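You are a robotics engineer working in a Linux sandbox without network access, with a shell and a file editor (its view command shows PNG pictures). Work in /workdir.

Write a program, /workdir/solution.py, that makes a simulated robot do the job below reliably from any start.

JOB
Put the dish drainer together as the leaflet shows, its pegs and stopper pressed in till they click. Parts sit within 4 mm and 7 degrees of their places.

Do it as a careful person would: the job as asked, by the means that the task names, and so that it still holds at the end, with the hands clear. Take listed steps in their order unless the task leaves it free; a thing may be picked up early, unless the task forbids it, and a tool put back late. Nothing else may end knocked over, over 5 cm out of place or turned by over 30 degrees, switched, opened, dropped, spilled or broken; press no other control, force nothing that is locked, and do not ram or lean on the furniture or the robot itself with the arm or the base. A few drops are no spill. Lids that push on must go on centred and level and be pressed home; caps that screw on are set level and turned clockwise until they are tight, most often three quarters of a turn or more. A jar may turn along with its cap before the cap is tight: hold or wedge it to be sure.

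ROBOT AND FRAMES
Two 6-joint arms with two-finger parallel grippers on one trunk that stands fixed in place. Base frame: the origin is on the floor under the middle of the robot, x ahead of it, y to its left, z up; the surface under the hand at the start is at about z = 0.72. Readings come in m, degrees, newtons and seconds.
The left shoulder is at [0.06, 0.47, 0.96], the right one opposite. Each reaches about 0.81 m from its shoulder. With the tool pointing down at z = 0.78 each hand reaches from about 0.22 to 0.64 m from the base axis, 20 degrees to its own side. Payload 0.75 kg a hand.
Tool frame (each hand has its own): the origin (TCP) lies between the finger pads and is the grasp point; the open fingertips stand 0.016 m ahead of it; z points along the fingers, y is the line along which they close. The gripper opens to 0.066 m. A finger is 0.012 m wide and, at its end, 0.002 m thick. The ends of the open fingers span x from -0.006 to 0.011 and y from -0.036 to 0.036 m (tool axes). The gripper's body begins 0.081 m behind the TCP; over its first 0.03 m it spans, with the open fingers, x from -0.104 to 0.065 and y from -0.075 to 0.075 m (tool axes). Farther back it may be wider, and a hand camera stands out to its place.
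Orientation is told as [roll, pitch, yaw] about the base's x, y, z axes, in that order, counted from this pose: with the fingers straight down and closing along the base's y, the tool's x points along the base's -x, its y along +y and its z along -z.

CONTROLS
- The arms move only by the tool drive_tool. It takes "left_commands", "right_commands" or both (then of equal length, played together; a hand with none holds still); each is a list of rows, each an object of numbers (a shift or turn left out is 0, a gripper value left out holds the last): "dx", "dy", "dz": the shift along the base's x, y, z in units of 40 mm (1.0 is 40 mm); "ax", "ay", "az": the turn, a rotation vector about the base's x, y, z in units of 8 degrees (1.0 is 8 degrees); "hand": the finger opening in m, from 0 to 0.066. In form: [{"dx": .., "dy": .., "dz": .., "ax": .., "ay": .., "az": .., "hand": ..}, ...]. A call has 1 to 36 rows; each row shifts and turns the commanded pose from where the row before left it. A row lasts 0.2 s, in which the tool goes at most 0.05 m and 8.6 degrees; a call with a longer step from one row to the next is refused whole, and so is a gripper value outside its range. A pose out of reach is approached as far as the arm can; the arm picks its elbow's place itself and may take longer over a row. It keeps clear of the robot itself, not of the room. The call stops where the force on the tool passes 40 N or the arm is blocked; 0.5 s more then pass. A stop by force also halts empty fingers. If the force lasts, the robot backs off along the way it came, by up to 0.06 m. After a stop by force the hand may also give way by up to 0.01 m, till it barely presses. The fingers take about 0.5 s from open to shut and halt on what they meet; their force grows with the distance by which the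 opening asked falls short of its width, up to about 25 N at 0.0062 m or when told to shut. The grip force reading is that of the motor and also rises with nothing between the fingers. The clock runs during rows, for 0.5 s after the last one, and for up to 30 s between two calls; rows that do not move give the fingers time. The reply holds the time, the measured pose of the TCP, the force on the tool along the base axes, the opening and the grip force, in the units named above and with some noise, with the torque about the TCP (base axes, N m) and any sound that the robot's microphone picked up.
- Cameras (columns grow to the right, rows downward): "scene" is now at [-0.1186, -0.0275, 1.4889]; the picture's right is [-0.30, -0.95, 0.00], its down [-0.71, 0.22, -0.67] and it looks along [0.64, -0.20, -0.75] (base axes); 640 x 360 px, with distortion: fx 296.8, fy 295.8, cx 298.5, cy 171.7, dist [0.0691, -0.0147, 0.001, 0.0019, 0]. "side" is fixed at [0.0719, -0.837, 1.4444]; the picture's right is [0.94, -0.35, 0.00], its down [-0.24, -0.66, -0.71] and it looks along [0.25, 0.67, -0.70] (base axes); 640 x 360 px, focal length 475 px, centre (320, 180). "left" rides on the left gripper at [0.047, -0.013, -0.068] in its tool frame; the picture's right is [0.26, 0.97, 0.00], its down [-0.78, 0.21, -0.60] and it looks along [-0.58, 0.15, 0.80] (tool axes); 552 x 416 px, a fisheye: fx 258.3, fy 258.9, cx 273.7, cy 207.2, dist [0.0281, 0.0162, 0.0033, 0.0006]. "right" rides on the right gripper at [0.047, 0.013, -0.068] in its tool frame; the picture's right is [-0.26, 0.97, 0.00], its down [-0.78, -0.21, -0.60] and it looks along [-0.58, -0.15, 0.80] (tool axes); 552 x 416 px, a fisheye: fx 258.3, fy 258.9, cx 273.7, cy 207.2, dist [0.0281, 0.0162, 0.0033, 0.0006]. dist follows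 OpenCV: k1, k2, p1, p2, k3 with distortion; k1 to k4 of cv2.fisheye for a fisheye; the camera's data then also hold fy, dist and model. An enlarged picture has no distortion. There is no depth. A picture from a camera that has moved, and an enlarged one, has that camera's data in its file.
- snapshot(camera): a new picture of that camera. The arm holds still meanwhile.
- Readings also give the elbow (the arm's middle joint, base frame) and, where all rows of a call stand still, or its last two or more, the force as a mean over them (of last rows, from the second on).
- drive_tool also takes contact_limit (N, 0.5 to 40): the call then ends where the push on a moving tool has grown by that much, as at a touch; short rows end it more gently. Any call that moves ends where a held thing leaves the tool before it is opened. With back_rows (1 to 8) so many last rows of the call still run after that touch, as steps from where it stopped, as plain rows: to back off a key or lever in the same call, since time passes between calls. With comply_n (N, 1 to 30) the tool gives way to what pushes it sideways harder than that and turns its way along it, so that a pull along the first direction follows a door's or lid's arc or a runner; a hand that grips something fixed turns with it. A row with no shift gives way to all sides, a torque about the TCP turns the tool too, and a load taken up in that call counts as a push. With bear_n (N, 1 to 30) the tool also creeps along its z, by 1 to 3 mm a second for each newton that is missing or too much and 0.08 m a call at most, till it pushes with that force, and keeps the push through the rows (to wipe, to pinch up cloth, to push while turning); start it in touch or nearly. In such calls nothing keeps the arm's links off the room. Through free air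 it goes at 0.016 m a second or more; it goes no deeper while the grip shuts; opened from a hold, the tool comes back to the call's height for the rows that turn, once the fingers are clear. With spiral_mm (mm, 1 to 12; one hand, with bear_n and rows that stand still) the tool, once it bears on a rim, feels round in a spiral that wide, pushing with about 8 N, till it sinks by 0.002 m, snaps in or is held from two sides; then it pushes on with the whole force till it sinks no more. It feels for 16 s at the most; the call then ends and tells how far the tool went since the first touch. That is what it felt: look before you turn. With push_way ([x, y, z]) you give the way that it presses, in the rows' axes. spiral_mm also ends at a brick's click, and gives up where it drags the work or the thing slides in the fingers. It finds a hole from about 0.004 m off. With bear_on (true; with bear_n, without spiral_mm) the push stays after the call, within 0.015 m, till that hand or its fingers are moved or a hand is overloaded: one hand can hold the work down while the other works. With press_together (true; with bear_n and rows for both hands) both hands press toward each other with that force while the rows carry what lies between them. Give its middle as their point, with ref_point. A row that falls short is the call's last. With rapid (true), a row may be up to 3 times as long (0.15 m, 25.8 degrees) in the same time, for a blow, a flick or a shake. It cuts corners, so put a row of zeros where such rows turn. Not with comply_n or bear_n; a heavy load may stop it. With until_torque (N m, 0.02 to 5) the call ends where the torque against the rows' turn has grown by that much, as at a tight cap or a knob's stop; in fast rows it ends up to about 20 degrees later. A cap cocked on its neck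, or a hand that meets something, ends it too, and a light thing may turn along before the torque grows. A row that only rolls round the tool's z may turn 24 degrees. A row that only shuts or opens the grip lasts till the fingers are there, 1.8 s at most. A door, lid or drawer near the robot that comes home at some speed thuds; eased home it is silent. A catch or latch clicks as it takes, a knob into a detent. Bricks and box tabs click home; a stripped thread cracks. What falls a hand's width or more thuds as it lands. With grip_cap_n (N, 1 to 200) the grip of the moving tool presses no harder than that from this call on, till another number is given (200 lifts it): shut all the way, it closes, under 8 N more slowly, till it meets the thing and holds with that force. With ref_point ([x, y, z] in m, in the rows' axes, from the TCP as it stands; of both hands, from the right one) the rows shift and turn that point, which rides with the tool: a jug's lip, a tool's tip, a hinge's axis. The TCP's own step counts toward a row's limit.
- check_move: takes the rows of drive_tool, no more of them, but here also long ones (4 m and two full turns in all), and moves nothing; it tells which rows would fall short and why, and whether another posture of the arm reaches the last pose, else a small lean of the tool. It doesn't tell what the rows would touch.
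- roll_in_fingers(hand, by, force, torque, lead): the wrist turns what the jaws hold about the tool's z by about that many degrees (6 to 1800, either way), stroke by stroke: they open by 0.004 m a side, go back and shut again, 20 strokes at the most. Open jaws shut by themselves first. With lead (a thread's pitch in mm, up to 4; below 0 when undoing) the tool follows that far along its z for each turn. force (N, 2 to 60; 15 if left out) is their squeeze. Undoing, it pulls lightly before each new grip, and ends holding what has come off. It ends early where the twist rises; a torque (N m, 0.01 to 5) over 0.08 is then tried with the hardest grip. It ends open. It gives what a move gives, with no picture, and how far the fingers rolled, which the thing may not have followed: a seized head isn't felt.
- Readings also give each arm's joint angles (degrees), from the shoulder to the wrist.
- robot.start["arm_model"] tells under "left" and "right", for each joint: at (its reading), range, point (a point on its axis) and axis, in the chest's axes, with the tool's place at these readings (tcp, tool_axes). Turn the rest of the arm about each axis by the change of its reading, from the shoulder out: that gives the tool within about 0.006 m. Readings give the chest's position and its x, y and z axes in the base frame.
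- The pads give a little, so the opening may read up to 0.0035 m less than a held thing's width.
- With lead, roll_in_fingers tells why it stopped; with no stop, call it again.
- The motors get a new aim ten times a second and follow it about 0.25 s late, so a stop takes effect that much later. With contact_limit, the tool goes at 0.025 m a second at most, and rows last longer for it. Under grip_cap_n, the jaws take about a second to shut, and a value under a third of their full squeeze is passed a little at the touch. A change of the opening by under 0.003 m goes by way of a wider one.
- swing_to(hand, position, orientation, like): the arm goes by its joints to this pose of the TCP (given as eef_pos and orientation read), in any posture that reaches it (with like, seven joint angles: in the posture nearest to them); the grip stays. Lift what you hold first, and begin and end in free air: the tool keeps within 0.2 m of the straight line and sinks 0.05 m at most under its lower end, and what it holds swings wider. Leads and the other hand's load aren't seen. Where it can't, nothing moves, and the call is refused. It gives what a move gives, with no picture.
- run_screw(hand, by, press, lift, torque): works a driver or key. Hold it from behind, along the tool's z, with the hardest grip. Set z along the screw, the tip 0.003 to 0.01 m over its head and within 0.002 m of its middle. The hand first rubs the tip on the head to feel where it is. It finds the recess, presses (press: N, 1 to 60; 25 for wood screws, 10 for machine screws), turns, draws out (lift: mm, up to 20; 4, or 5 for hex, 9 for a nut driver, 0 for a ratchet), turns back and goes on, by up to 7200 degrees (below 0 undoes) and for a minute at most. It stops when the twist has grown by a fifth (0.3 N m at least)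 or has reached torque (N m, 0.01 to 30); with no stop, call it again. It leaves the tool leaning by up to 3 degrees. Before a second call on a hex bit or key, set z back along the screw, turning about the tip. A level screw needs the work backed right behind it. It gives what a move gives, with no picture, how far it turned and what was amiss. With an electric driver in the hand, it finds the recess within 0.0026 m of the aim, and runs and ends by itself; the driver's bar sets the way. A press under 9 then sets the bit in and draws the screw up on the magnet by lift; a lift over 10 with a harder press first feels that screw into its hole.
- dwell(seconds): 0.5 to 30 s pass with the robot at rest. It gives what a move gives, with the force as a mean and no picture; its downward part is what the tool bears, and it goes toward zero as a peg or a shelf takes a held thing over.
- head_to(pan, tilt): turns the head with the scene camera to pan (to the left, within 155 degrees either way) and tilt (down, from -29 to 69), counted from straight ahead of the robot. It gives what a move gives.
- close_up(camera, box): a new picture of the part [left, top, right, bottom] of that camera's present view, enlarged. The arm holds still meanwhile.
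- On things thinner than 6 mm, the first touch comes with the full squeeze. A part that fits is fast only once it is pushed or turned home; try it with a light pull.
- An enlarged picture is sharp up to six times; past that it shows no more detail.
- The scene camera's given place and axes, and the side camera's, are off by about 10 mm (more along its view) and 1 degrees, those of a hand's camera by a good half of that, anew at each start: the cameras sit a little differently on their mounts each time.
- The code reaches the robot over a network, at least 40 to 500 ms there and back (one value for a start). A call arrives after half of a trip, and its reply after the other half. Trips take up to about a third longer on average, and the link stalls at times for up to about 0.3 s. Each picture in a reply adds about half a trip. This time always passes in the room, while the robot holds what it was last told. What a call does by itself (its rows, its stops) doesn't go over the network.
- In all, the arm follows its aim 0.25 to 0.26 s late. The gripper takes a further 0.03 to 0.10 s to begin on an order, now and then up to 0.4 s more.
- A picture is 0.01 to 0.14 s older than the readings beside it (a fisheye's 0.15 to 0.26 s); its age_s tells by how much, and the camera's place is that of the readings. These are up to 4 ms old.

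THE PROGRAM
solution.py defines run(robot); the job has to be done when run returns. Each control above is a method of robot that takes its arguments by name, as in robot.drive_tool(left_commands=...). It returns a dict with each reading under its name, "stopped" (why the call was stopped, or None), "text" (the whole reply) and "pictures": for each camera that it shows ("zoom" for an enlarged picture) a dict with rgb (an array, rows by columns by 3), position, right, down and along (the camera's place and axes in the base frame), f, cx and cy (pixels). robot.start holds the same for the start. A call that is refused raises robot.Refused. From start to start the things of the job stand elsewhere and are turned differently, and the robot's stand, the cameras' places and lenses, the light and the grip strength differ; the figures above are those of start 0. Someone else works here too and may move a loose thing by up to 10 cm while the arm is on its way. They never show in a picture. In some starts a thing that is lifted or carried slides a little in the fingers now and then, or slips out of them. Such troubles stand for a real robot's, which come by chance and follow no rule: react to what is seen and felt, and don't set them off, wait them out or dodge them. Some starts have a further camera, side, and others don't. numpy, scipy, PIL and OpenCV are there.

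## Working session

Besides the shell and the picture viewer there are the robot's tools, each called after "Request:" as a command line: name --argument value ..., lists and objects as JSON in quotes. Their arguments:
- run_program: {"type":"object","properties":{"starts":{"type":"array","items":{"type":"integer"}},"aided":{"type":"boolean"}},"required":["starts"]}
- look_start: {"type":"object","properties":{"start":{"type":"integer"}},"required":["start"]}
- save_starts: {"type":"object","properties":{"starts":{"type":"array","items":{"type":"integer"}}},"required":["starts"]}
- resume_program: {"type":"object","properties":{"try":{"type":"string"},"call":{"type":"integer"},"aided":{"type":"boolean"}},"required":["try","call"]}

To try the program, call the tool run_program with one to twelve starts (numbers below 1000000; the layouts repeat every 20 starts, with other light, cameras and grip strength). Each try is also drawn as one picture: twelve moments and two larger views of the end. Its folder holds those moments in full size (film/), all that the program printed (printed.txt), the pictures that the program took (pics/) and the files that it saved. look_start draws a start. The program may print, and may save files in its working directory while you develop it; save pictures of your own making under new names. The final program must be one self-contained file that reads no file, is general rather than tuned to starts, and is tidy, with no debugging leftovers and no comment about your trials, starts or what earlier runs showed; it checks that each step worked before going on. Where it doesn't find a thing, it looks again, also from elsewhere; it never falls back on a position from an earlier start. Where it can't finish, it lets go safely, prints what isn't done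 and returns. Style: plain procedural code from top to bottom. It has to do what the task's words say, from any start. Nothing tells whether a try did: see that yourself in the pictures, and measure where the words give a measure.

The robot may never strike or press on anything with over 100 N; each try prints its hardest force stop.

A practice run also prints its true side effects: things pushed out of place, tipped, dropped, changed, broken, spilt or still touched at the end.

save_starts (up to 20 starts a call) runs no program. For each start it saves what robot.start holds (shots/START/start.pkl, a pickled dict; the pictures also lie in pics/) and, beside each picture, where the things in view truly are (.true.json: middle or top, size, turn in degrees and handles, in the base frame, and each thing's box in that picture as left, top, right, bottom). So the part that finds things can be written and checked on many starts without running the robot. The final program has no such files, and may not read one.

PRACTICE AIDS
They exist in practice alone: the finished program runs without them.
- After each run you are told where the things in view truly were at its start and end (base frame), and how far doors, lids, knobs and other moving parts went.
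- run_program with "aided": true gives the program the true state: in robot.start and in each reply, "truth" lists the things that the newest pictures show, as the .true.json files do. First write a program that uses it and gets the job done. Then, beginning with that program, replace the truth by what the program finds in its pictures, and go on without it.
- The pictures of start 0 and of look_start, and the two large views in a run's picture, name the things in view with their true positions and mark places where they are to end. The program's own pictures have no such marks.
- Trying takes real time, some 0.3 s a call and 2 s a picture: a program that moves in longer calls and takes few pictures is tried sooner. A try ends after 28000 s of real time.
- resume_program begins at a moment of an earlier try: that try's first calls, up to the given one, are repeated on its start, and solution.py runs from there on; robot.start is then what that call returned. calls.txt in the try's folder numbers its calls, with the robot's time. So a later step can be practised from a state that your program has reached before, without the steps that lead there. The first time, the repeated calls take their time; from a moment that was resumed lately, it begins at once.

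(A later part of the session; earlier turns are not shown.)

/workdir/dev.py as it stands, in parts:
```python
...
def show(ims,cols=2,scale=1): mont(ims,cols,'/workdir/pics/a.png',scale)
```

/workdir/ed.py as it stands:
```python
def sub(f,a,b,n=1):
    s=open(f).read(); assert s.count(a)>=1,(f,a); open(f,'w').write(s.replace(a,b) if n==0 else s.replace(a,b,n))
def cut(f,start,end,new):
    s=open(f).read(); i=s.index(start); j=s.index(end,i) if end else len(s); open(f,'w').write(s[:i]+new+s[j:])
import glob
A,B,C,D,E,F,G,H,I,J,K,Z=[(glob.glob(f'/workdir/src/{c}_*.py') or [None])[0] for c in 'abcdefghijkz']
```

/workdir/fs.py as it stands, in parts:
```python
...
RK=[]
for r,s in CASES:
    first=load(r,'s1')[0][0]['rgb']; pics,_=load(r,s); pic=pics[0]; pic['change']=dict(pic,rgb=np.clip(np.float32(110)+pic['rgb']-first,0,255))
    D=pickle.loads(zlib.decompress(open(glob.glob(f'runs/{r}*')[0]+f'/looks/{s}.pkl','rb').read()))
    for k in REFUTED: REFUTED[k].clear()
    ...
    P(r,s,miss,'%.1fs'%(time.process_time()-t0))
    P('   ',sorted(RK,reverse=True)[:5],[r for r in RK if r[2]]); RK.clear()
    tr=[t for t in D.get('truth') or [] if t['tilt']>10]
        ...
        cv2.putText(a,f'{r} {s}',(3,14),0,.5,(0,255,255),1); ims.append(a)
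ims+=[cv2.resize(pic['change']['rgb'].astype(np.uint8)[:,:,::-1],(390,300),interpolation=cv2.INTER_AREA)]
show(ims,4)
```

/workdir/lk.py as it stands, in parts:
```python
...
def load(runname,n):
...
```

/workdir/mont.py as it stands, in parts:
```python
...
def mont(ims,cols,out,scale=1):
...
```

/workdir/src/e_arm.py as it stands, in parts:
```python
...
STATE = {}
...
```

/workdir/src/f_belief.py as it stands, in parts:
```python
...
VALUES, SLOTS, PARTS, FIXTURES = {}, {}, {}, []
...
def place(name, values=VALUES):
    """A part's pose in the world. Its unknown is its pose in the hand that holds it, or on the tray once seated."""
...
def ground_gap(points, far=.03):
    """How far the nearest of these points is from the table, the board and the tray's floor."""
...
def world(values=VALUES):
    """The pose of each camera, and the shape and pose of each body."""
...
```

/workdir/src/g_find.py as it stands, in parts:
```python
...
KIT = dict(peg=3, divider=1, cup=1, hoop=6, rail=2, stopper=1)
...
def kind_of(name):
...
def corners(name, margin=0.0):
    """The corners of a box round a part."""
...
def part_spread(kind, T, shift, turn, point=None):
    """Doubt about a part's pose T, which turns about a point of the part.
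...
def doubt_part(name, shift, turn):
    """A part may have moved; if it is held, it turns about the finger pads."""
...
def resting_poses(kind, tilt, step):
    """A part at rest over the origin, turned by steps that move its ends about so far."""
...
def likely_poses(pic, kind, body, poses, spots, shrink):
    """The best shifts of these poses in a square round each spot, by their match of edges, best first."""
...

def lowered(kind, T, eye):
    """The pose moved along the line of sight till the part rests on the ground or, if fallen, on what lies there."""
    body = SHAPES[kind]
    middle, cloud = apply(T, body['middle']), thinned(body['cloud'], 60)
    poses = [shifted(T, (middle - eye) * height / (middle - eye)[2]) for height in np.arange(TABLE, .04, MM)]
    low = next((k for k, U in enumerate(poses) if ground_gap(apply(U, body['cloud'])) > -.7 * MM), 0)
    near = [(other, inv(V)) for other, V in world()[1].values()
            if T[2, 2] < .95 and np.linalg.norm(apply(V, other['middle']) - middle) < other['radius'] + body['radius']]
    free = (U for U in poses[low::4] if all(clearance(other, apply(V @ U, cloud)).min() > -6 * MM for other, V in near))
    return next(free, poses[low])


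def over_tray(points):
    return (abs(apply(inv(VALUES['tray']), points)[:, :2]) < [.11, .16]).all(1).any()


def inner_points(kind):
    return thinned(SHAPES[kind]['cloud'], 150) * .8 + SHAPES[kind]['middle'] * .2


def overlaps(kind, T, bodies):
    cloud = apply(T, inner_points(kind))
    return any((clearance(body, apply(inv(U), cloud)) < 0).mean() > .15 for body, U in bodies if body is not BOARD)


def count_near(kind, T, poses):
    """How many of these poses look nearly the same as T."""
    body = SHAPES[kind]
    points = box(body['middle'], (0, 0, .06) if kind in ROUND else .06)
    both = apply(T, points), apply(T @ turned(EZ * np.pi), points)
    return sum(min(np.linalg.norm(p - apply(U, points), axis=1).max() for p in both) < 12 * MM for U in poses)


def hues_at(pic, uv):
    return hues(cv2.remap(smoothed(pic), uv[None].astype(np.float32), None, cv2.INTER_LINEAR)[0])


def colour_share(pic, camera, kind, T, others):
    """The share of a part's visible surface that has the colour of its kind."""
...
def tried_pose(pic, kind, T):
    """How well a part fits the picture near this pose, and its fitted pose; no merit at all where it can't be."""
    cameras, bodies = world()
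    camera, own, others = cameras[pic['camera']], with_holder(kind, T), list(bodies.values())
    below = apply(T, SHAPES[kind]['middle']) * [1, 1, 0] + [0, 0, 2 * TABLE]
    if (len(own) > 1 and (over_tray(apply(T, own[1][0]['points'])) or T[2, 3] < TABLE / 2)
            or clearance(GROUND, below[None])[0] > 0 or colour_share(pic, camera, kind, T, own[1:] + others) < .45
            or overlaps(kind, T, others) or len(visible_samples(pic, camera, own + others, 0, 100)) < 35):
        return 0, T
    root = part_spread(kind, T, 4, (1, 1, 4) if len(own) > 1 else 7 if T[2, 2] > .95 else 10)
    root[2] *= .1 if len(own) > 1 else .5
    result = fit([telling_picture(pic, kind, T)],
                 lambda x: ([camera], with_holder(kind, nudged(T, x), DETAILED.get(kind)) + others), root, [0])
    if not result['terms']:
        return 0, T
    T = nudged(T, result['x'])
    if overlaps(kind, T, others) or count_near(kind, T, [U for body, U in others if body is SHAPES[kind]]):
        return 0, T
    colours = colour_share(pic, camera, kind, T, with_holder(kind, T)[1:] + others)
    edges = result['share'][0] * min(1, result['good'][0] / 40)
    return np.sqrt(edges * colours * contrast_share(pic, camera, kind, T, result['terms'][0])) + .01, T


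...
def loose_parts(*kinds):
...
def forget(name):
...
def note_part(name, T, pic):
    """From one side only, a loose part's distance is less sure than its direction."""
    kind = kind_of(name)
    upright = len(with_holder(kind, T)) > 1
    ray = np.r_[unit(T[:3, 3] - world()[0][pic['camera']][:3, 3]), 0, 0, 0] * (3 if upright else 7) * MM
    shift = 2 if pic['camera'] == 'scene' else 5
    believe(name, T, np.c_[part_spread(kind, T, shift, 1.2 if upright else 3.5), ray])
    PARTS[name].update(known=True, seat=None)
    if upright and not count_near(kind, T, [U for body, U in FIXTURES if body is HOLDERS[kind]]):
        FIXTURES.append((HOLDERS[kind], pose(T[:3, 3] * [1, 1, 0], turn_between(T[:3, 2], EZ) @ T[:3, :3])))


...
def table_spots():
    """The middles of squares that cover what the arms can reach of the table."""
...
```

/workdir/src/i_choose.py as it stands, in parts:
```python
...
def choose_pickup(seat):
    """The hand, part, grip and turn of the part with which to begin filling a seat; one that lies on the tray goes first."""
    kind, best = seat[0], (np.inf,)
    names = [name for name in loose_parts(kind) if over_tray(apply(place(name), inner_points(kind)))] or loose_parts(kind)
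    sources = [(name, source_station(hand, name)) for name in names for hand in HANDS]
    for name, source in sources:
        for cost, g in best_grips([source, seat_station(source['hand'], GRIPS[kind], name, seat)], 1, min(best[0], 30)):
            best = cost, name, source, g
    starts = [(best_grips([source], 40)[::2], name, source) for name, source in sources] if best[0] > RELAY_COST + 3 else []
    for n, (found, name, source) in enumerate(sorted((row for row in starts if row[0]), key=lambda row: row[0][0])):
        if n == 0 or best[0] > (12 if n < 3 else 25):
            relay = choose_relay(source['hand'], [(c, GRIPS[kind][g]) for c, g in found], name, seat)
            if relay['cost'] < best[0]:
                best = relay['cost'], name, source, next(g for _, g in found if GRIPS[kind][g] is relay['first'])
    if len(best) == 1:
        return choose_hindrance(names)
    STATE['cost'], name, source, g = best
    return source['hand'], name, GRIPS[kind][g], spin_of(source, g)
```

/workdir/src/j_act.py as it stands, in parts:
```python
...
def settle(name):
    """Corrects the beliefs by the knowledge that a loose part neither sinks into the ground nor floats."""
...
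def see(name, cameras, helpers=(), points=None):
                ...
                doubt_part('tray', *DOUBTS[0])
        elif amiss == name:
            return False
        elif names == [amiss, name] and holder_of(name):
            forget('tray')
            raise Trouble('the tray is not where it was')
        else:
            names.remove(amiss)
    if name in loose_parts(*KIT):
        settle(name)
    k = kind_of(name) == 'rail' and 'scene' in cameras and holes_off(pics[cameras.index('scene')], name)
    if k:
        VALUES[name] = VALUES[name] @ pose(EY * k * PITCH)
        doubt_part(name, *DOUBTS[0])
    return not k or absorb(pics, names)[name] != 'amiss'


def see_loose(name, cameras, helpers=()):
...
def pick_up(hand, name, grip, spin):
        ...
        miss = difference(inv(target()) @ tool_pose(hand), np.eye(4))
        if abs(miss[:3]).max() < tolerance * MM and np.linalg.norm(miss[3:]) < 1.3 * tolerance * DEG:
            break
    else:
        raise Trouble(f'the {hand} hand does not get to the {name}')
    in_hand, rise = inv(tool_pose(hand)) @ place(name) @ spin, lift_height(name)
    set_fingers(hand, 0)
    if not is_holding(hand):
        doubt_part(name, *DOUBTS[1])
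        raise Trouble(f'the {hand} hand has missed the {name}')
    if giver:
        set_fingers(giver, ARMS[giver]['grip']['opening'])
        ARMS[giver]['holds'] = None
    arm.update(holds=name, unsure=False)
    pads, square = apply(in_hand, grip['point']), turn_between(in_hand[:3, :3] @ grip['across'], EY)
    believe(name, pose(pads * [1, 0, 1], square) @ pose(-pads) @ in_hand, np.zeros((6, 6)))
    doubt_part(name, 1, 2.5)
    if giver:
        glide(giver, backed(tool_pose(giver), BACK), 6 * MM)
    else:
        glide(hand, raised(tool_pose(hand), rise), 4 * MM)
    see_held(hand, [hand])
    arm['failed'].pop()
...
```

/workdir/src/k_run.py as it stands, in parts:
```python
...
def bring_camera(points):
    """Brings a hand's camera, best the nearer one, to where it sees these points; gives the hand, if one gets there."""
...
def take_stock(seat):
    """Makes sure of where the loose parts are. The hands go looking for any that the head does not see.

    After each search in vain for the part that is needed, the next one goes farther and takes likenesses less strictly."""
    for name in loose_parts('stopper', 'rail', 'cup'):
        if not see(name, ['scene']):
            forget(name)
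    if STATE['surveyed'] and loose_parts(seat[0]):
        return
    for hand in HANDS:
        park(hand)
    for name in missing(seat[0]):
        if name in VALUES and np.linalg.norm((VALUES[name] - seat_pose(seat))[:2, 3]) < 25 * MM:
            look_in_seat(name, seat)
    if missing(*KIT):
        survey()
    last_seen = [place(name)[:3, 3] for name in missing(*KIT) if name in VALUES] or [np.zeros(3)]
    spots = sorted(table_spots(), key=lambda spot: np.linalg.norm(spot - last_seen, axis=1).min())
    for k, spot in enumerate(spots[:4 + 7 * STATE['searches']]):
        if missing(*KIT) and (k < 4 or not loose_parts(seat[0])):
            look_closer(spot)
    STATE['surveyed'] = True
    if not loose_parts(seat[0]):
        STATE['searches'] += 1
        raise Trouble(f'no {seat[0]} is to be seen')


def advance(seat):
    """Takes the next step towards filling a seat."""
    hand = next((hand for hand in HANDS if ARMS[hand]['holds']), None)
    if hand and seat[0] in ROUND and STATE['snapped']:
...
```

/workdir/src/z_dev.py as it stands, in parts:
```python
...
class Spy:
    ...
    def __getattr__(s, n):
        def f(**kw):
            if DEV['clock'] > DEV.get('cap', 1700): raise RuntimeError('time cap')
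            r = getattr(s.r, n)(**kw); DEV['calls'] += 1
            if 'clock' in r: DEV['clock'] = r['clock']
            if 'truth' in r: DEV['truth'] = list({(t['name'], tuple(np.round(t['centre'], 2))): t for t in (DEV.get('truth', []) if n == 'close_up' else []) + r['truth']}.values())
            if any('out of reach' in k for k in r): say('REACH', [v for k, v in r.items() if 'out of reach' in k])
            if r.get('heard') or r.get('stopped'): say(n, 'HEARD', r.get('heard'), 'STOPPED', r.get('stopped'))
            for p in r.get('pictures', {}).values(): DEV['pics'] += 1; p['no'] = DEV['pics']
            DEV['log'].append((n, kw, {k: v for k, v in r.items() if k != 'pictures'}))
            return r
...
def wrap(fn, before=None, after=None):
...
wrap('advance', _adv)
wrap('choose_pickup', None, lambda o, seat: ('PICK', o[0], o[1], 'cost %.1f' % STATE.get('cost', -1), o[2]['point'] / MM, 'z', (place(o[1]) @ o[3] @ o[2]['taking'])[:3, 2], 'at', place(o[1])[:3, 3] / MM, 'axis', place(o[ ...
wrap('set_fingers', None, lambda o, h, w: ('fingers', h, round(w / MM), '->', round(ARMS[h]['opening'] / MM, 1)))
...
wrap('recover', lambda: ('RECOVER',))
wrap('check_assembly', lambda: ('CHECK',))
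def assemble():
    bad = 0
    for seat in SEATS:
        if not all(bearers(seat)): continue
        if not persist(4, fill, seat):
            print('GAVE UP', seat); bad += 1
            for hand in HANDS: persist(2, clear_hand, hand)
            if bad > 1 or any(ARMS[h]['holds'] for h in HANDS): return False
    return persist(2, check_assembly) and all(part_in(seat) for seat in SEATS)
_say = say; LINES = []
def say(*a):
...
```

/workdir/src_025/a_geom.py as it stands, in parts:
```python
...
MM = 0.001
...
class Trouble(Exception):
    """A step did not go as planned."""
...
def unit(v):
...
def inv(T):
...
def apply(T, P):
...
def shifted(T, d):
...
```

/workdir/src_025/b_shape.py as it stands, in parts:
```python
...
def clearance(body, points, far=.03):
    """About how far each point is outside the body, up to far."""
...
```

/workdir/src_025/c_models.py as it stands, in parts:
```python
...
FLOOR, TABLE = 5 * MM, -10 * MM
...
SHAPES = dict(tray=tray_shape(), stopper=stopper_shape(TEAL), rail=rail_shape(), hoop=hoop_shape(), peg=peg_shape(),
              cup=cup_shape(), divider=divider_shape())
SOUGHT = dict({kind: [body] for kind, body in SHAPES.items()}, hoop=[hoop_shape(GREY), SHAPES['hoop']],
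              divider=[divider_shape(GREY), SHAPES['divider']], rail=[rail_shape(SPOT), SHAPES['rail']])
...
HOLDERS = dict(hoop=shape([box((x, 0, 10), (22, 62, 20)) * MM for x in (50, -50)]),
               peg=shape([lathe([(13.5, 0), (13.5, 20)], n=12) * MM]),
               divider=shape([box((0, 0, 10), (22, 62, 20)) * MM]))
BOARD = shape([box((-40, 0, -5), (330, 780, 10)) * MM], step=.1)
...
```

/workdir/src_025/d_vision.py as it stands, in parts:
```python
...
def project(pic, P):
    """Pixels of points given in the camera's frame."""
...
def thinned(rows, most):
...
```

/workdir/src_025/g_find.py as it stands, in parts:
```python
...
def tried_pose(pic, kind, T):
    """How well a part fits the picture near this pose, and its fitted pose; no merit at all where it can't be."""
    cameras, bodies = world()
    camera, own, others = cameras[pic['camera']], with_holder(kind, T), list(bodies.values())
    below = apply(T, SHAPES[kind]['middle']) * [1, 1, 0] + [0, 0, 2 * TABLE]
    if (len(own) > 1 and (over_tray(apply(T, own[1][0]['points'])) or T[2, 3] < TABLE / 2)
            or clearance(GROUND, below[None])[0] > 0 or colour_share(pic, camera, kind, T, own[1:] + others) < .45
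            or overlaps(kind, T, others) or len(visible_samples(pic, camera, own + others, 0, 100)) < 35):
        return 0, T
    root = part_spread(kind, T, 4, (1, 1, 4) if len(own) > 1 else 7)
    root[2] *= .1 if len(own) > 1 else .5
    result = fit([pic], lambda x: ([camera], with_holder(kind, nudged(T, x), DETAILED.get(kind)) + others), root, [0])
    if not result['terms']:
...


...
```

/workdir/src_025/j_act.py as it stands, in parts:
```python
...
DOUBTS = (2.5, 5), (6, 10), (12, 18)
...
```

View /workdir/pics/a.png

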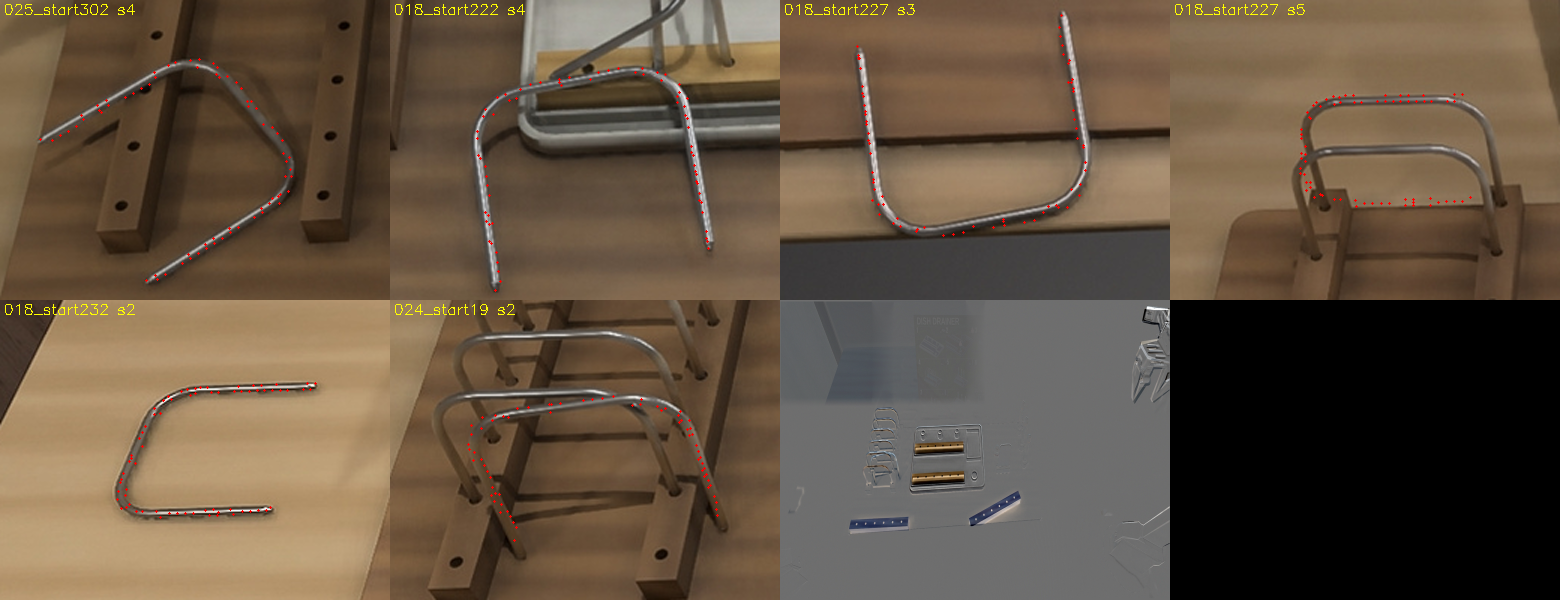

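```bash
cd /workdir && cat > fs2.py <<'EOF'
from lk import *
import lk
r,s=sys.argv[1].split(':'); spot=np.array(eval(sys.argv[2]))/1000
first=load(r,'s1')[0][0]['rgb']; pics,_=load(r,s); pic=pics[0]
ch=dict(pic,rgb=np.clip(np.float32(110)+pic['rgb']-first,0,255))
eye=world()[0]['scene'][:3,3]; cam=world()[0]['scene']
ims=[]
for use_change in (0,1):
    if use_change: pic['change']=ch
    for body in SOUGHT['hoop']:
        rows=[]
        for k,T in enumerate(islice(likely_poses(pic,'hoop',body,resting_poses('hoop',(90,0),6*MM),table_spots()[np.linalg.norm(table_spots()-spot,axis=1)<.3],4),400)):
            T=lowered('hoop',T,eye); m=apply(T,SHAPES['hoop']['middle'])
            if np.linalg.norm((m-spot)[:2])<.03 and len(rows)<6:
                mer,U=tried_pose(pic,'hoop',T); rows.append(1)
                P(use_change,k,(m*1000).round(),T[:3,2],'merit %.2f'%mer,(apply(U,SHAPES['hoop']['middle'])*1000).round(),U[:3,0],U[:3,2])
        P()
c=project(pic,apply(inv(cam),spot[None]))[0].astype(int)
show([cv2.resize(p['rgb'][c[1]-100:c[1]+100,c[0]-130:c[0]+130,::-1].astype(np.uint8),None,fx=2,fy=2) for p in (pic,ch)],2)
EOF
python fs2.py 025_start302:s3 "[38,256,10]"; cp pics/a.png pics/b.png; python fs2.py 018_start236:s2 "[-35,150,28]"; python -c "
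import cv2,numpy as np
cv2.imwrite('pics/a.png',np.vstack([cv2.imread('pics/b.png'),cv2.imread('pics/a.png')]))"
```

```text
0 0 [ 47. 267.   2.] [-0.97  0.25  0.  ] merit 0.00 [ 47. 267.   2.] [-0.25 -0.97  0.  ] [-0.97  0.25  0.  ]
0 1 [ 47. 267.   2.] [-0.99  0.16  0.  ] merit 0.00 [ 47. 267.   2.] [-0.16 -0.99  0.  ] [-0.99  0.16  0.  ]
0 3 [ 47. 270.   2.] [-0.95  0.32  0.  ] merit 0.00 [ 47. 270.   2.] [-0.32 -0.95  0.  ] [-0.95  0.32  0.  ]
0 7 [ 51. 263.   2.] [-0.16 -0.99  0.  ] merit 0.00 [ 51. 263.   2.] [ 0.99 -0.16  0.  ] [-0.16 -0.99  0.  ]
0 10 [ 51. 263.   2.] [-0.25 -0.97  0.  ] merit 0.00 [ 51. 263.   2.] [ 0.97 -0.25  0.  ] [-0.25 -0.97  0.  ]
0 12 [ 47. 256.   2.] [0.25 0.97 0.  ] merit 0.78 [ 43. 261.   1.] [-0.97  0.18  0.14] [ 0.18  0.98 -0.07]

0 22 [ 47. 270.   2.] [-1.   -0.08  0.  ] merit 0.00 [ 47. 270.   2.] [ 0.08 -1.    0.  ] [-1.   -0.08  0.  ]
0 26 [ 47. 270.   2.] [-1.  0.  0.] merit 0.00 [ 47. 270.   2.] [-0. -1.  0.] [-1.  0.  0.]
0 36 [ 47. 267.   2.] [-0.99 -0.16  0.  ] merit 0.00 [ 47. 267.   2.] [ 0.16 -0.99  0.  ] [-0.99 -0.16  0.  ]
0 50 [ 44. 267.   2.] [-0.97 -0.25  0.  ] merit 0.00 [ 44. 267.   2.] [ 0.25 -0.97  0.  ] [-0.97 -0.25  0.  ]
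0 53 [ 44. 260.   2.] [-0.99  0.16  0.  ] merit 0.00 [ 44. 260.   2.] [-0.16 -0.99  0.  ] [-0.99  0.16  0.  ]
0 82 [ 44. 263.   2.] [-0.97  0.25  0.  ] merit 0.00 [ 44. 263.   2.] [-0.25 -0.97  0.  ] [-0.97  0.25  0.  ]

1 122 [ 44. 256.   2.] [-0.99  0.16  0.  ] merit 0.00 [ 44. 256.   2.] [-0.16 -0.99  0.  ] [-0.99  0.16  0.  ]
1 145 [ 44. 256.   2.] [-1.    0.08  0.  ] merit 0.00 [ 43. 262.   1.] [-0.28 -0.92  0.28] [-0.96  0.28 -0.01]
1 162 [ 44. 256.   2.] [-0.95  0.32  0.  ] merit 0.00 [ 44. 256.   2.] [-0.32 -0.95  0.  ] [-0.95  0.32  0.  ]
1 164 [ 44. 256.   2.] [-0.97  0.25  0.  ] merit 0.00 [ 44. 256.   2.] [-0.25 -0.97  0.  ] [-0.97  0.25  0.  ]
1 171 [ 47. 270.   2.] [-0.97  0.25  0.  ] merit 0.00 [ 47. 270.   2.] [-0.25 -0.97  0.  ] [-0.97  0.25  0.  ]
1 215 [ 51. 256.   2.] [-0.08 -1.    0.  ] merit 0.00 [ 51. 256.   2.] [ 1.   -0.08  0.  ] [-0.08 -1.    0.  ]

1 61 [ 44. 260.   2.] [-0.99  0.16  0.  ] merit 0.00 [ 44. 260.   2.] [-0.16 -0.99  0.  ] [-0.99  0.16  0.  ]
1 110 [ 44. 260.   2.] [-0.97  0.25  0.  ] merit 0.00 [ 44. 260.   2.] [-0.25 -0.97  0.  ] [-0.97  0.25  0.  ]
1 183 [ 40. 260.   2.] [-0.95  0.32  0.  ] merit 0.00 [ 40. 260.   2.] [-0.32 -0.95  0.  ] [-0.95  0.32  0.  ]
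1 184 [ 44. 256.   2.] [-1.    0.08  0.  ] merit 0.00 [ 43. 262.   2.] [-0.28 -0.92  0.28] [-0.96  0.29 -0.01]
1 264 [ 40. 256.   2.] [-0.92  0.4   0.  ] merit 0.00 [ 40. 256.   2.] [-0.4  -0.92  0.  ] [-0.92  0.4   0.  ]
1 287 [ 23. 265.   2.] [-0.92  0.4   0.  ] merit 0.00 [ 23. 265.   2.] [-0.4  -0.92  0.  ] [-0.92  0.4   0.  ]

0 0 [-25. 157.   7.] [ 0. -1.  0.] merit 0.00 [-25. 157.   7.] [1. 0. 0.] [ 0. -1.  0.]
0 1 [-25. 157.   7.] [ 0.08 -1.    0.  ] merit 0.00 [-23. 156.   8.] [1.   0.01 0.06] [ 0.01 -1.    0.03]
0 2 [-22. 154.   7.] [ 0. -1.  0.] merit 0.00 [-22. 154.   7.] [1. 0. 0.] [ 0. -1.  0.]
0 3 [-22. 151.   7.] [ 0.08 -1.    0.  ] merit 0.00 [-22. 151.   7.] [1.   0.08 0.  ] [ 0.08 -1.    0.  ]
0 4 [-25. 157.   7.] [-0.08 -1.    0.  ] merit 0.00 [-25. 157.   7.] [ 1.   -0.08  0.  ] [-0.08 -1.    0.  ]
0 5 [-25. 157.   7.] [ 0.16 -0.99  0.  ] merit 0.00 [-25. 157.   7.] [0.99 0.16 0.  ] [ 0.16 -0.99  0.  ]

0 1 [-22. 154.   7.] [ 0.08 -1.    0.  ] merit 0.00 [-22. 154.   7.] [1.   0.08 0.  ] [ 0.08 -1.    0.  ]
0 2 [-22. 154.   7.] [ 0. -1.  0.] merit 0.00 [-22. 154.   7.] [1. 0. 0.] [ 0. -1.  0.]
0 5 [-22. 151.   7.] [ 0.16 -0.99  0.  ] merit 0.00 [-22. 151.   7.] [0.99 0.16 0.  ] [ 0.16 -0.99  0.  ]
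0 9 [-25. 157.   7.] [ 0. -1.  0.] merit 0.00 [-25. 157.   7.] [1. 0. 0.] [ 0. -1.  0.]
0 10 [-25. 157.   7.] [ 0.08 -1.    0.  ] merit 0.00 [-23. 156.   8.] [1.   0.01 0.06] [ 0.01 -1.    0.02]
0 16 [-29. 157.   7.] [-0.08 -1.    0.  ] merit 0.00 [-21. 156.   9.] [1.   0.01 0.05] [ 0.01 -1.    0.01]

1 0 [-22. 154.   7.] [ 0.08 -1.    0.  ] merit 0.00 [-22. 154.   7.] [1.   0.08 0.  ] [ 0.08 -1.    0.  ]
1 2 [-25. 157.   7.] [ 0. -1.  0.] merit 0.00 [-25. 157.   7.] [1. 0. 0.] [ 0. -1.  0.]
1 6 [-22. 154.   7.] [ 0. -1.  0.] merit 0.00 [-22. 154.   7.] [1. 0. 0.] [ 0. -1.  0.]
1 9 [-25. 157.   7.] [ 0.08 -1.    0.  ] merit 0.70 [-22. 158.   5.] [1.   0.   0.06] [ 0.01 -0.99 -0.12]
1 13 [-22. 154.   7.] [ 0.16 -0.99  0.  ] merit 0.00 [-22. 154.   7.] [0.99 0.16 0.  ] [ 0.16 -0.99  0.  ]
1 17 [-25. 157.   7.] [-0.08 -1.    0.  ] merit 0.00 [-25. 157.   7.] [ 1.   -0.08  0.  ] [-0.08 -1.    0.  ]

1 2 [-22. 154.   7.] [ 0.08 -1.    0.  ] merit 0.00 [-22. 154.   7.] [1.   0.08 0.  ] [ 0.08 -1.    0.  ]
1 8 [-22. 151.   7.] [ 0. -1.  0.] merit 0.00 [-22. 151.   7.] [1. 0. 0.] [ 0. -1.  0.]
1 18 [-22. 154.   7.] [ 0.16 -0.99  0.  ] merit 0.00 [-22. 154.   7.] [0.99 0.16 0.  ] [ 0.16 -0.99  0.  ]
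1 31 [-22. 157.   7.] [ 0.08 -1.    0.  ] merit 0.00 [-22. 157.   7.] [1.   0.08 0.  ] [ 0.08 -1.    0.  ]
1 32 [-25. 157.   7.] [ 0. -1.  0.] merit 0.00 [-25. 157.   7.] [1. 0. 0.] [ 0. -1.  0.]
1 51 [-22. 157.   7.] [ 0.16 -0.99  0.  ] merit 0.00 [-22. 157.   7.] [0.99 0.16 0.  ] [ 0.16 -0.99  0.  ]
```

View /workdir/pics/a.png

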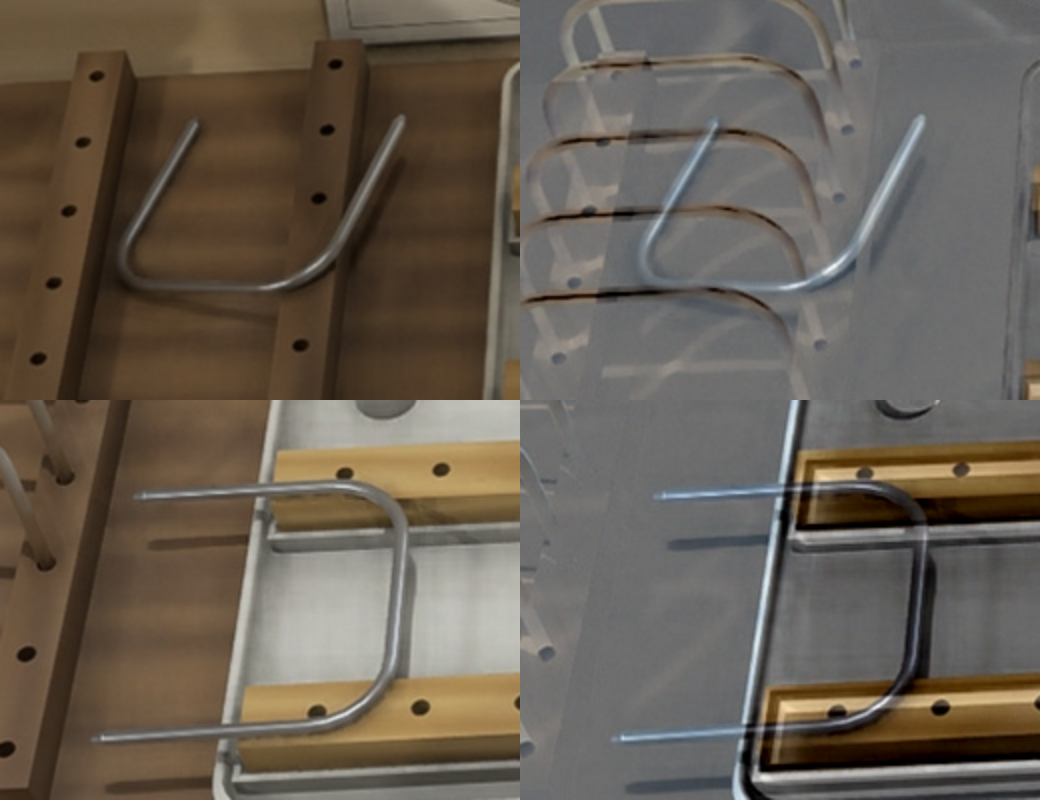

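```bash
cd /workdir && cp src_025/g_find.py src/g_find.py && cat > e2.py <<'EOF'
from ed import *
cut(G,'def lowered','def count_near','''def over_tray(points):
    return (abs(apply(inv(VALUES['tray']), points)[:, :2]) < [.11, .16]).all(1).any()


def inner_points(kind):
    cloud, middle = thinned(SHAPES[kind]['cloud'], 150), SHAPES[kind]['middle']
    return cloud if kind == 'hoop' else cloud * .8 + middle * .2


def overlaps(kind, T, bodies, share=.15):
    cloud = apply(T, inner_points(kind))
    return any((clearance(body, apply(inv(U), cloud)) < 0).mean() > share for body, U in bodies if body is not BOARD)


def lowered(kind, T, eye):
    """The pose moved along the line of sight till the part rests on the ground or, if fallen, on what lies there."""
    body = SHAPES[kind]
    middle = apply(T, body['middle'])
    poses = [shifted(T, (middle - eye) * height / (middle - eye)[2]) for height in np.arange(TABLE, .04, MM)]
    low = next((k for k, U in enumerate(poses) if ground_gap(apply(U, body['cloud'])) > -.7 * MM), 0)
    near = [(other, U) for other, U in world()[1].values()
            if T[2, 2] < .95 and np.linalg.norm(apply(U, other['middle']) - middle) < other['radius'] + body['radius']]
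    return next((U for U in poses[low::3] if not overlaps(kind, U, near, .05)), poses[low])


''')
sub(G,"root = part_spread(kind, T, 4, (1, 1, 4) if len(own) > 1 else 7)","root = part_spread(kind, T, 4, (1, 1, 4) if len(own) > 1 else 7 if T[2, 2] > .95 else 10)")
sub('fs.py',"    first=load(r,'s1')[0][0]['rgb']; pics,_=load(r,s); pic=pics[0]; pic['change']=dict(pic,rgb=np.clip(np.float32(110)+pic['rgb']-first,0,255))\n","    pics,_=load(r,s); pic=pics[0]\n")
sub('fs.py',"RK=[]\n","RK=[]\nimport lk; lk.note_if_likely=note_if_likely\n")
sub('fs.py',"ims+=[cv2.resize(pic['change']['rgb'].astype(np.uint8)[:,:,::-1],(390,300),interpolation=cv2.INTER_AREA)]\nshow(ims,4)","mont(ims,5,'/workdir/pics/'+os.environ.get('OUT','a')+'.png',.8)")
sub('fs.py',"sorted(RK,reverse=True)[:5]","sorted(RK,reverse=True)[:4]")
EOF
python e2.py; diff src_025/g_find.py src/g_find.py | head -5
export OMP_NUM_THREADS=1 OPENBLAS_NUM_THREADS=1
(OUT=b python fs.py 025_start302:s3 025_start302:s4 018_start222:s3 018_start222:s4 018_start223:s6 > /tmp/fa.txt 2>&1 &) ; OUT=c python fs.py 018_start227:s3 018_start227:s5 018_start232:s2 018_start236:s2 024_start19:s2 > /tmp/fb.txt 2>&1; sleep 20; cat /tmp/fa.txt /tmp/fb.txt
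```

```text
83,92d82
< def lowered(kind, T, eye):
<     """The pose moved along the line of sight till the part rests on the table, the board or the tray."""
<     ray = apply(T, SHAPES[kind]['middle']) - eye
<     for height in np.arange(TABLE, FLOOR + MM, MM):
025_start302 s3 ['hoop 2'] 39.2s
    [(np.float64(0.85), [31.0, 256.0, 20.0], ''), (np.float64(0.78), [31.0, 257.0, 20.0], '*'), (np.float64(0.78), [31.0, 257.0, 20.0], ''), (np.float64(0.57), [26.0, 253.0, 21.0], '')] [(np.float64(0.78), [31.0, 257.0, 20.0], '*')]
    truth plate hoop [ 38. 256.   1.] -107.0 90 [0.11 0.01 0.1 ]
     hoop 2 [ 31. 257.  20.] x [-0.28 -0.93  0.23] z [-0.96  0.28 -0.  ]
025_start302 s4 ['hoop 2'] 38.3s
    [(np.float64(0.78), [-58.0, 307.0, 22.0], '*'), (np.float64(0.75), [-62.0, 304.0, 24.0], ''), (np.float64(0.67), [-57.0, 306.0, 20.0], ''), (np.float64(0.66), [-56.0, 306.0, 19.0], '')] [(np.float64(0.78), [-58.0, 307.0, 22.0], '*')]
    truth plate hoop [-46. 307.  -1.] -141.0 90 [0.11 0.01 0.1 ]
     hoop 2 [-58. 307.  22.] x [0.78 0.61 0.14] z [ 0.61 -0.79  0.03]
018_start222 s3 ['hoop 3'] 40.5s
    [(np.float64(0.7), [-133.0, 121.0, 33.0], ''), (np.float64(0.69), [-133.0, 121.0, 22.0], ''), (np.float64(0.68), [-128.0, 122.0, 30.0], ''), (np.float64(0.68), [-137.0, 120.0, 35.0], '*')] [(np.float64(0.68), [-137.0, 120.0, 35.0], '*')]
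    truth plate hoop [-127.  124.   13.] -79.0 73 [0.11 0.01 0.1 ]
     hoop 3 [-137.  120.   35.] x [-0.2   0.98 -0.07] z [0.96 0.21 0.16]
018_start222 s4 ['hoop 1'] 37.7s
    [(np.float64(0.72), [-138.0, 124.0, 26.0], ''), (np.float64(0.7), [-139.0, 122.0, 32.0], ''), (np.float64(0.7), [-139.0, 122.0, 32.0], ''), (np.float64(0.7), [-140.0, 123.0, 26.0], '')] [(np.float64(0.67), [-136.0, 123.0, 30.0], '*')]
    truth plate hoop [-131.  124.   14.] -82.0 72 [0.11 0.01 0.1 ]
    truth plate hoop [-36. 112.  67.] -169.0 54 [0.11 0.01 0.1 ]
     hoop 1 [-136.  123.   30.] x [-0.18  0.98  0.07] z [0.98 0.17 0.11]
018_start223 s6 ['hoop 4'] 39.6s
    [(np.float64(0.65), [-45.0, 39.0, 26.0], ''), (np.float64(0.65), [-46.0, 39.0, 26.0], ''), (np.float64(0.62), [46.0, 39.0, 30.0], ''), (np.float64(0.62), [46.0, 39.0, 30.0], '')] []
    truth plate hoop [-57.  -7.  72.] 22.0 90 [0.11 0.01 0.1 ]
     hoop 4 NOT FOUND
018_start227 s3 ['hoop 3'] 18.8s
    [(np.float64(0.9), [-204.0, 154.0, 1.0], '*'), (np.float64(0.24), [-215.0, 195.0, 49.0], ''), (np.float64(0.22), [-213.0, 196.0, 49.0], ''), (np.float64(0.16), [-191.0, 109.0, 49.0], '')] [(np.float64(0.9), [-204.0, 154.0, 1.0], '*')]
    truth plate hoop [-202.  151.    1.] -81.0 102 [0.11 0.01 0.1 ]
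     hoop 3 [-204.  154.    1.] x [ 0.16 -0.99 -0.  ] z [-0.97 -0.15 -0.16]
018_start227 s5 ['hoop 4'] 41.1s
    [(np.float64(0.77), [-65.0, 38.0, 34.0], '*'), (np.float64(0.77), [-211.0, 151.0, 11.0], ''), (np.float64(0.75), [-66.0, 35.0, 37.0], ''), (np.float64(0.72), [-210.0, 153.0, 4.0], '')] [(np.float64(0.77), [-65.0, 38.0, 34.0], '*')]
    truth plate hoop [-203.  152.    1.] -81.0 102 [0.11 0.01 0.1 ]
    truth plate hoop [-57.  33.  17.] -12.0 75 [0.11 0.01 0.1 ]
    truth plate hoop [-6. 62. 18.] -1.0 77 [0.11 0.01 0.1 ]
     hoop 4 [-65.  38.  34.] x [ 0.99 -0.14 -0.03] z [-0.13 -0.98  0.17]
018_start232 s2 ['hoop 5'] 43.4s
    [(np.float64(0.75), [15.0, 511.0, -9.0], '*'), (np.float64(0.7), [105.0, 287.0, 49.0], ''), (np.float64(0.69), [16.0, 513.0, -9.0], ''), (np.float64(0.69), [16.0, 513.0, -9.0], '')] [(np.float64(0.75), [15.0, 511.0, -9.0], '*')]
    truth plate hoop [  8. 505.  -1.] 0.0 90 [0.11 0.01 0.1 ]
     hoop 5 [ 15. 511.  -9.] x [-1.    0.01 -0.01] z [ 0.01  1.   -0.02]
018_start236 s2 ['hoop 3'] 41.9s
    [(np.float64(0.79), [-41.0, 150.0, 32.0], '*'), (np.float64(0.78), [-40.0, 150.0, 32.0], ''), (np.float64(0.78), [-41.0, 150.0, 32.0], ''), (np.float64(0.77), [-39.0, 150.0, 32.0], '')] [(np.float64(0.79), [-41.0, 150.0, 32.0], '*')]
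    truth plate hoop [-35. 150.  28.] 1.0 90 [0.11 0.01 0.1 ]
    truth cutlery cup [  -6. -438.   39.] -66.0 12 [0.06 0.1  0.1 ]
     hoop 3 [-41. 150.  32.] x [1.   0.02 0.  ] z [ 0.02 -1.   -0.  ]
024_start19 s2 ['hoop 3'] 40.0s
    [(np.float64(0.75), [-50.0, 261.0, 49.0], '*'), (np.float64(0.71), [-50.0, 262.0, 49.0], ''), (np.float64(0.66), [-49.0, 262.0, 49.0], ''), (np.float64(0.65), [61.0, 294.0, 15.0], '')] [(np.float64(0.75), [-50.0, 261.0, 49.0], '*')]
    truth plate hoop [-56. 255.  49.] -83.0 12 [0.11 0.01 0.1 ]
     hoop 3 [-50. 261.  49.] x [-0.15  0.99  0.05] z [ 0.04 -0.05  1.  ]
```

```bash
cd /workdir && cat > e4.py <<'EOF'
from ed import *
sub(G,'''    ray = np.r_[unit(T[:3, 3] - world()[0][pic['camera']][:3, 3]), 0, 0, 0] * (3 if upright else 7) * MM
''','''    depth = 3 if upright else 12 if kind in HOLDERS else 7
    ray = np.r_[unit(T[:3, 3] - world()[0][pic['camera']][:3, 3]), 0, 0, 0] * depth * MM
''')
sub(K,'''        raise Trouble(f'no {seat[0]} is to be seen')
''','''        raise Trouble(f'no {seat[0]} is to be seen')
    for name in loose_parts(seat[0]):
        hand = seat[0] in HOLDERS and place(name)[2, 2] < .95 and bring_camera(corners(name))
        if hand:
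            see_loose(name, [hand, 'scene'])
''')
sub(K,'''    After each search in vain for the part that is needed, the next one goes farther and takes likenesses less strictly."""''',
'''    After each search in vain for the part that is needed, the next one goes farther and takes likenesses less strictly.
    A slim part that has fallen is also looked at from a second side."""''')
sub(J,'''        doubt_part(name, *DOUBTS[1])
        raise Trouble(f'the {hand} hand has missed''','''        if giver:
            doubt_part(name, *DOUBTS[1])
        else:
            forget(name)
        raise Trouble(f'the {hand} hand has missed''')
sub(J,'''    if name in loose_parts(*KIT):
        settle(name)
''','''    if name in loose_parts(*KIT):
        settle(name)
        if ground_gap(apply(place(name), SHAPES[kind_of(name)]['cloud'])) < -7 * MM:
            return False
''')
EOF
python e4.py; sed -n 1,80p dry.py
```

```text
# python dry.py layouts... : whole program against an ideal robot, to catch logic and planning errors
from simstart import *
import simstart,io,contextlib
G=vars(simstart)
class Mock:
    class Refused(Exception): pass
    def __init__(s):
        s.q={h:ARMS[h]['q'].copy() for h in HANDS};s.cmd={h:chain(h,s.q[h]+lead(h,s.q[h],0))[0] for h in HANDS};s.w={h:.066 for h in HANDS};s.t=0;s.start={}
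        for h in HANDS: ARMS[h].update(aim=s.cmd[h].copy())
    def reply(s,heard=None):
        r=dict(stopped=None,heard=heard,clock=s.t)
        for h in HANDS:
            T=chain(h,s.q[h])[0];R=T[:3,:3]@DOWN;q=s.q[h].copy();q[[0,3,5]]*=-SIDE[h]
            r.update({h+'_eef_pos':T[:3,3],h+'_orientation':np.degrees([np.arctan2(R[2,1],R[2,2]),-np.arcsin(R[2,0]),np.arctan2(R[1,0],R[0,0])]),h+'_joint angles':np.degrees(np.insert(q,2,0)),h+'_gripper_width':s.w[h],h+'_contact_force':0})
        return r
    def drive_tool(s,**kw):
        (k,rows),=kw.items();h=k.split('_')[0];heard=None;s.t+=.2*len(rows)+1
        for r in rows:
            d=np.array([r.get(a,0) for a in('dx','dy','dz','ax','ay','az')])*np.r_[[.04]*3,[8*DEG]*3]
            s.cmd[h]=nudged(s.cmd[h],d);a=solve_joints(h,s.cmd[h])
            if abs(a-s.q[h]).max()>.5: say('!!JUMP',h,(a/DEG).round(),(s.q[h]/DEG).round())
            s.q[h]=np.clip(s.q[h],a-lead(h,a,1),a-lead(h,a,-1))
            if 'hand' in r: s.w[h]=r['hand'] if r['hand'] else ARMS[h]['grip']['width']-.001
        ARMS[h]['q']=s.q[h]
        n,seat=ARMS[h]['holds'],DEV.get('seat')
        if n and seat and kind_of(n)==seat[0]:
            m=misfit(n,seat)
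            if abs(m[:,:2]).max()<.02 and m[:,2].max()<DEPTHS[seat[0]]-.001 and 'hand' not in rows[0]:
                s.q[h]=joints_for(h,tool_over(n,seat,max(0,m[:,2].mean())));heard='snap' if seat[0] in ROUND and m[0,2]<0 else None
        cl=obstacles(h,n,'tray') ;g=gap_between(moving_bodies(h,s.q[h],s.w[h])[2:4],cl)
        if g<.002: say('!!NEAR',h,round(g*1000,1))
        return s.reply(heard)
    def swing_to(s,**k): raise s.Refused('swing')
def dry(i):
    if os.path.exists(f'worlds/{i}.pkl'): devload(pickle.load(open(f'worlds/{i}.pkl','rb')))
    else: offline(i);PARTS['tray']=dict(kind='tray',known=True,seat=None)
    if not any(b is LEAFLET for b,_ in FIXTURES): FIXTURES.append((LEAFLET,pose([.155,{2:.03,12:.027,19:-.063}.get(i,-.02),TABLE],rot(EY*28*DEG))))
    STATE.update(framed=True,surveyed=True,searches=0,snapped=False)
    for h in HANDS: ARMS[h].update(failed=[],holds=None,grip=None,unsure=False,calibrated=True,opening=.066)
    for v in REFUTED.values(): v.clear()
    DEV.update(calls=0,pics=0,clock=0,log=[],out=open(f'/tmp/dry{i}.txt','w'));STATE['robot']=Spy(Mock())
    def tp(c,p=None): DEV['pics']+=1
    def sv():
        for h in HANDS: park(h)
        for p in PARTS.values(): p['known']=True
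        STATE['surveyed']=True
    G.update(holes_off=lambda *a:0,take_picture=tp,absorb=lambda p,n:dict.fromkeys(n,'seen'),survey=sv)
    t0=time.time();o=io.StringIO()
    with contextlib.redirect_stdout(o): ok=assemble()
    L=open(f'/tmp/dry{i}.txt').read()
    _p(i,ok,DEV['calls'],'calls',DEV['pics'],'pics',round(DEV['clock']),'s; cpu',round(time.time()-t0),{k:L.count(k) for k in('HANDOVER','PUTDOWN','JUMP','NEAR','DRAW') if k in L},o.getvalue().replace('\n','; ')[:600],flush=True)
_p=G['_print']
for i in sys.argv[1:]: dry(int(i))
```

```bash
cd /workdir && cat > e5.py <<'EOF'
from ed import *
sub(J,'''        if giver:
            doubt_part(name, *DOUBTS[1])
        else:
            forget(name)
''','''        doubt_part(name, *DOUBTS[1])
        if not giver and place(name)[2, 2] < .95:
            forget(name)
''')
cut(Z,'def assemble():','_say = say','')
sub(Z,"DEV.get('cap', 1700)","DEV.get('cap', 2300)")
sub(Z,"wrap('check_assembly'","wrap('bring_camera', None, lambda o, p: ('BRING', o))\nwrap('check_assembly'")
sub(Z,"'cost %.1f' % STATE.get('cost', -1), ","")
sub(I,"STATE['cost'], name, source, g = best","_, name, source, g = best")
EOF
python e5.py; export OMP_NUM_THREADS=1 OPENBLAS_NUM_THREADS=1; (python dry.py 2 12 > /tmp/d1.txt 2>&1 &); python dry.py 7 18 ; sleep 10; cat /tmp/d1.txt
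```

```text
7 True 233 calls 261 pics 791 s; cpu 94 {'HANDOVER': 1, 'PUTDOWN': 1} 
18 True 233 calls 256 pics 813 s; cpu 55 {'HANDOVER': 2} 
2 True 234 calls 261 pics 831 s; cpu 94 {'HANDOVER': 1, 'PUTDOWN': 1} 
```

```bash
cd /workdir && sleep 15; cat /tmp/d1.txt; cat src/*.py > solution.py; cp -r src src_026; python -c "import solution" && echo ok
```

```text
2 True 234 calls 261 pics 831 s; cpu 94 {'HANDOVER': 1, 'PUTDOWN': 1} 
12 True 239 calls 265 pics 827 s; cpu 70 {'HANDOVER': 3, 'DRAW': 1} 
ok
```

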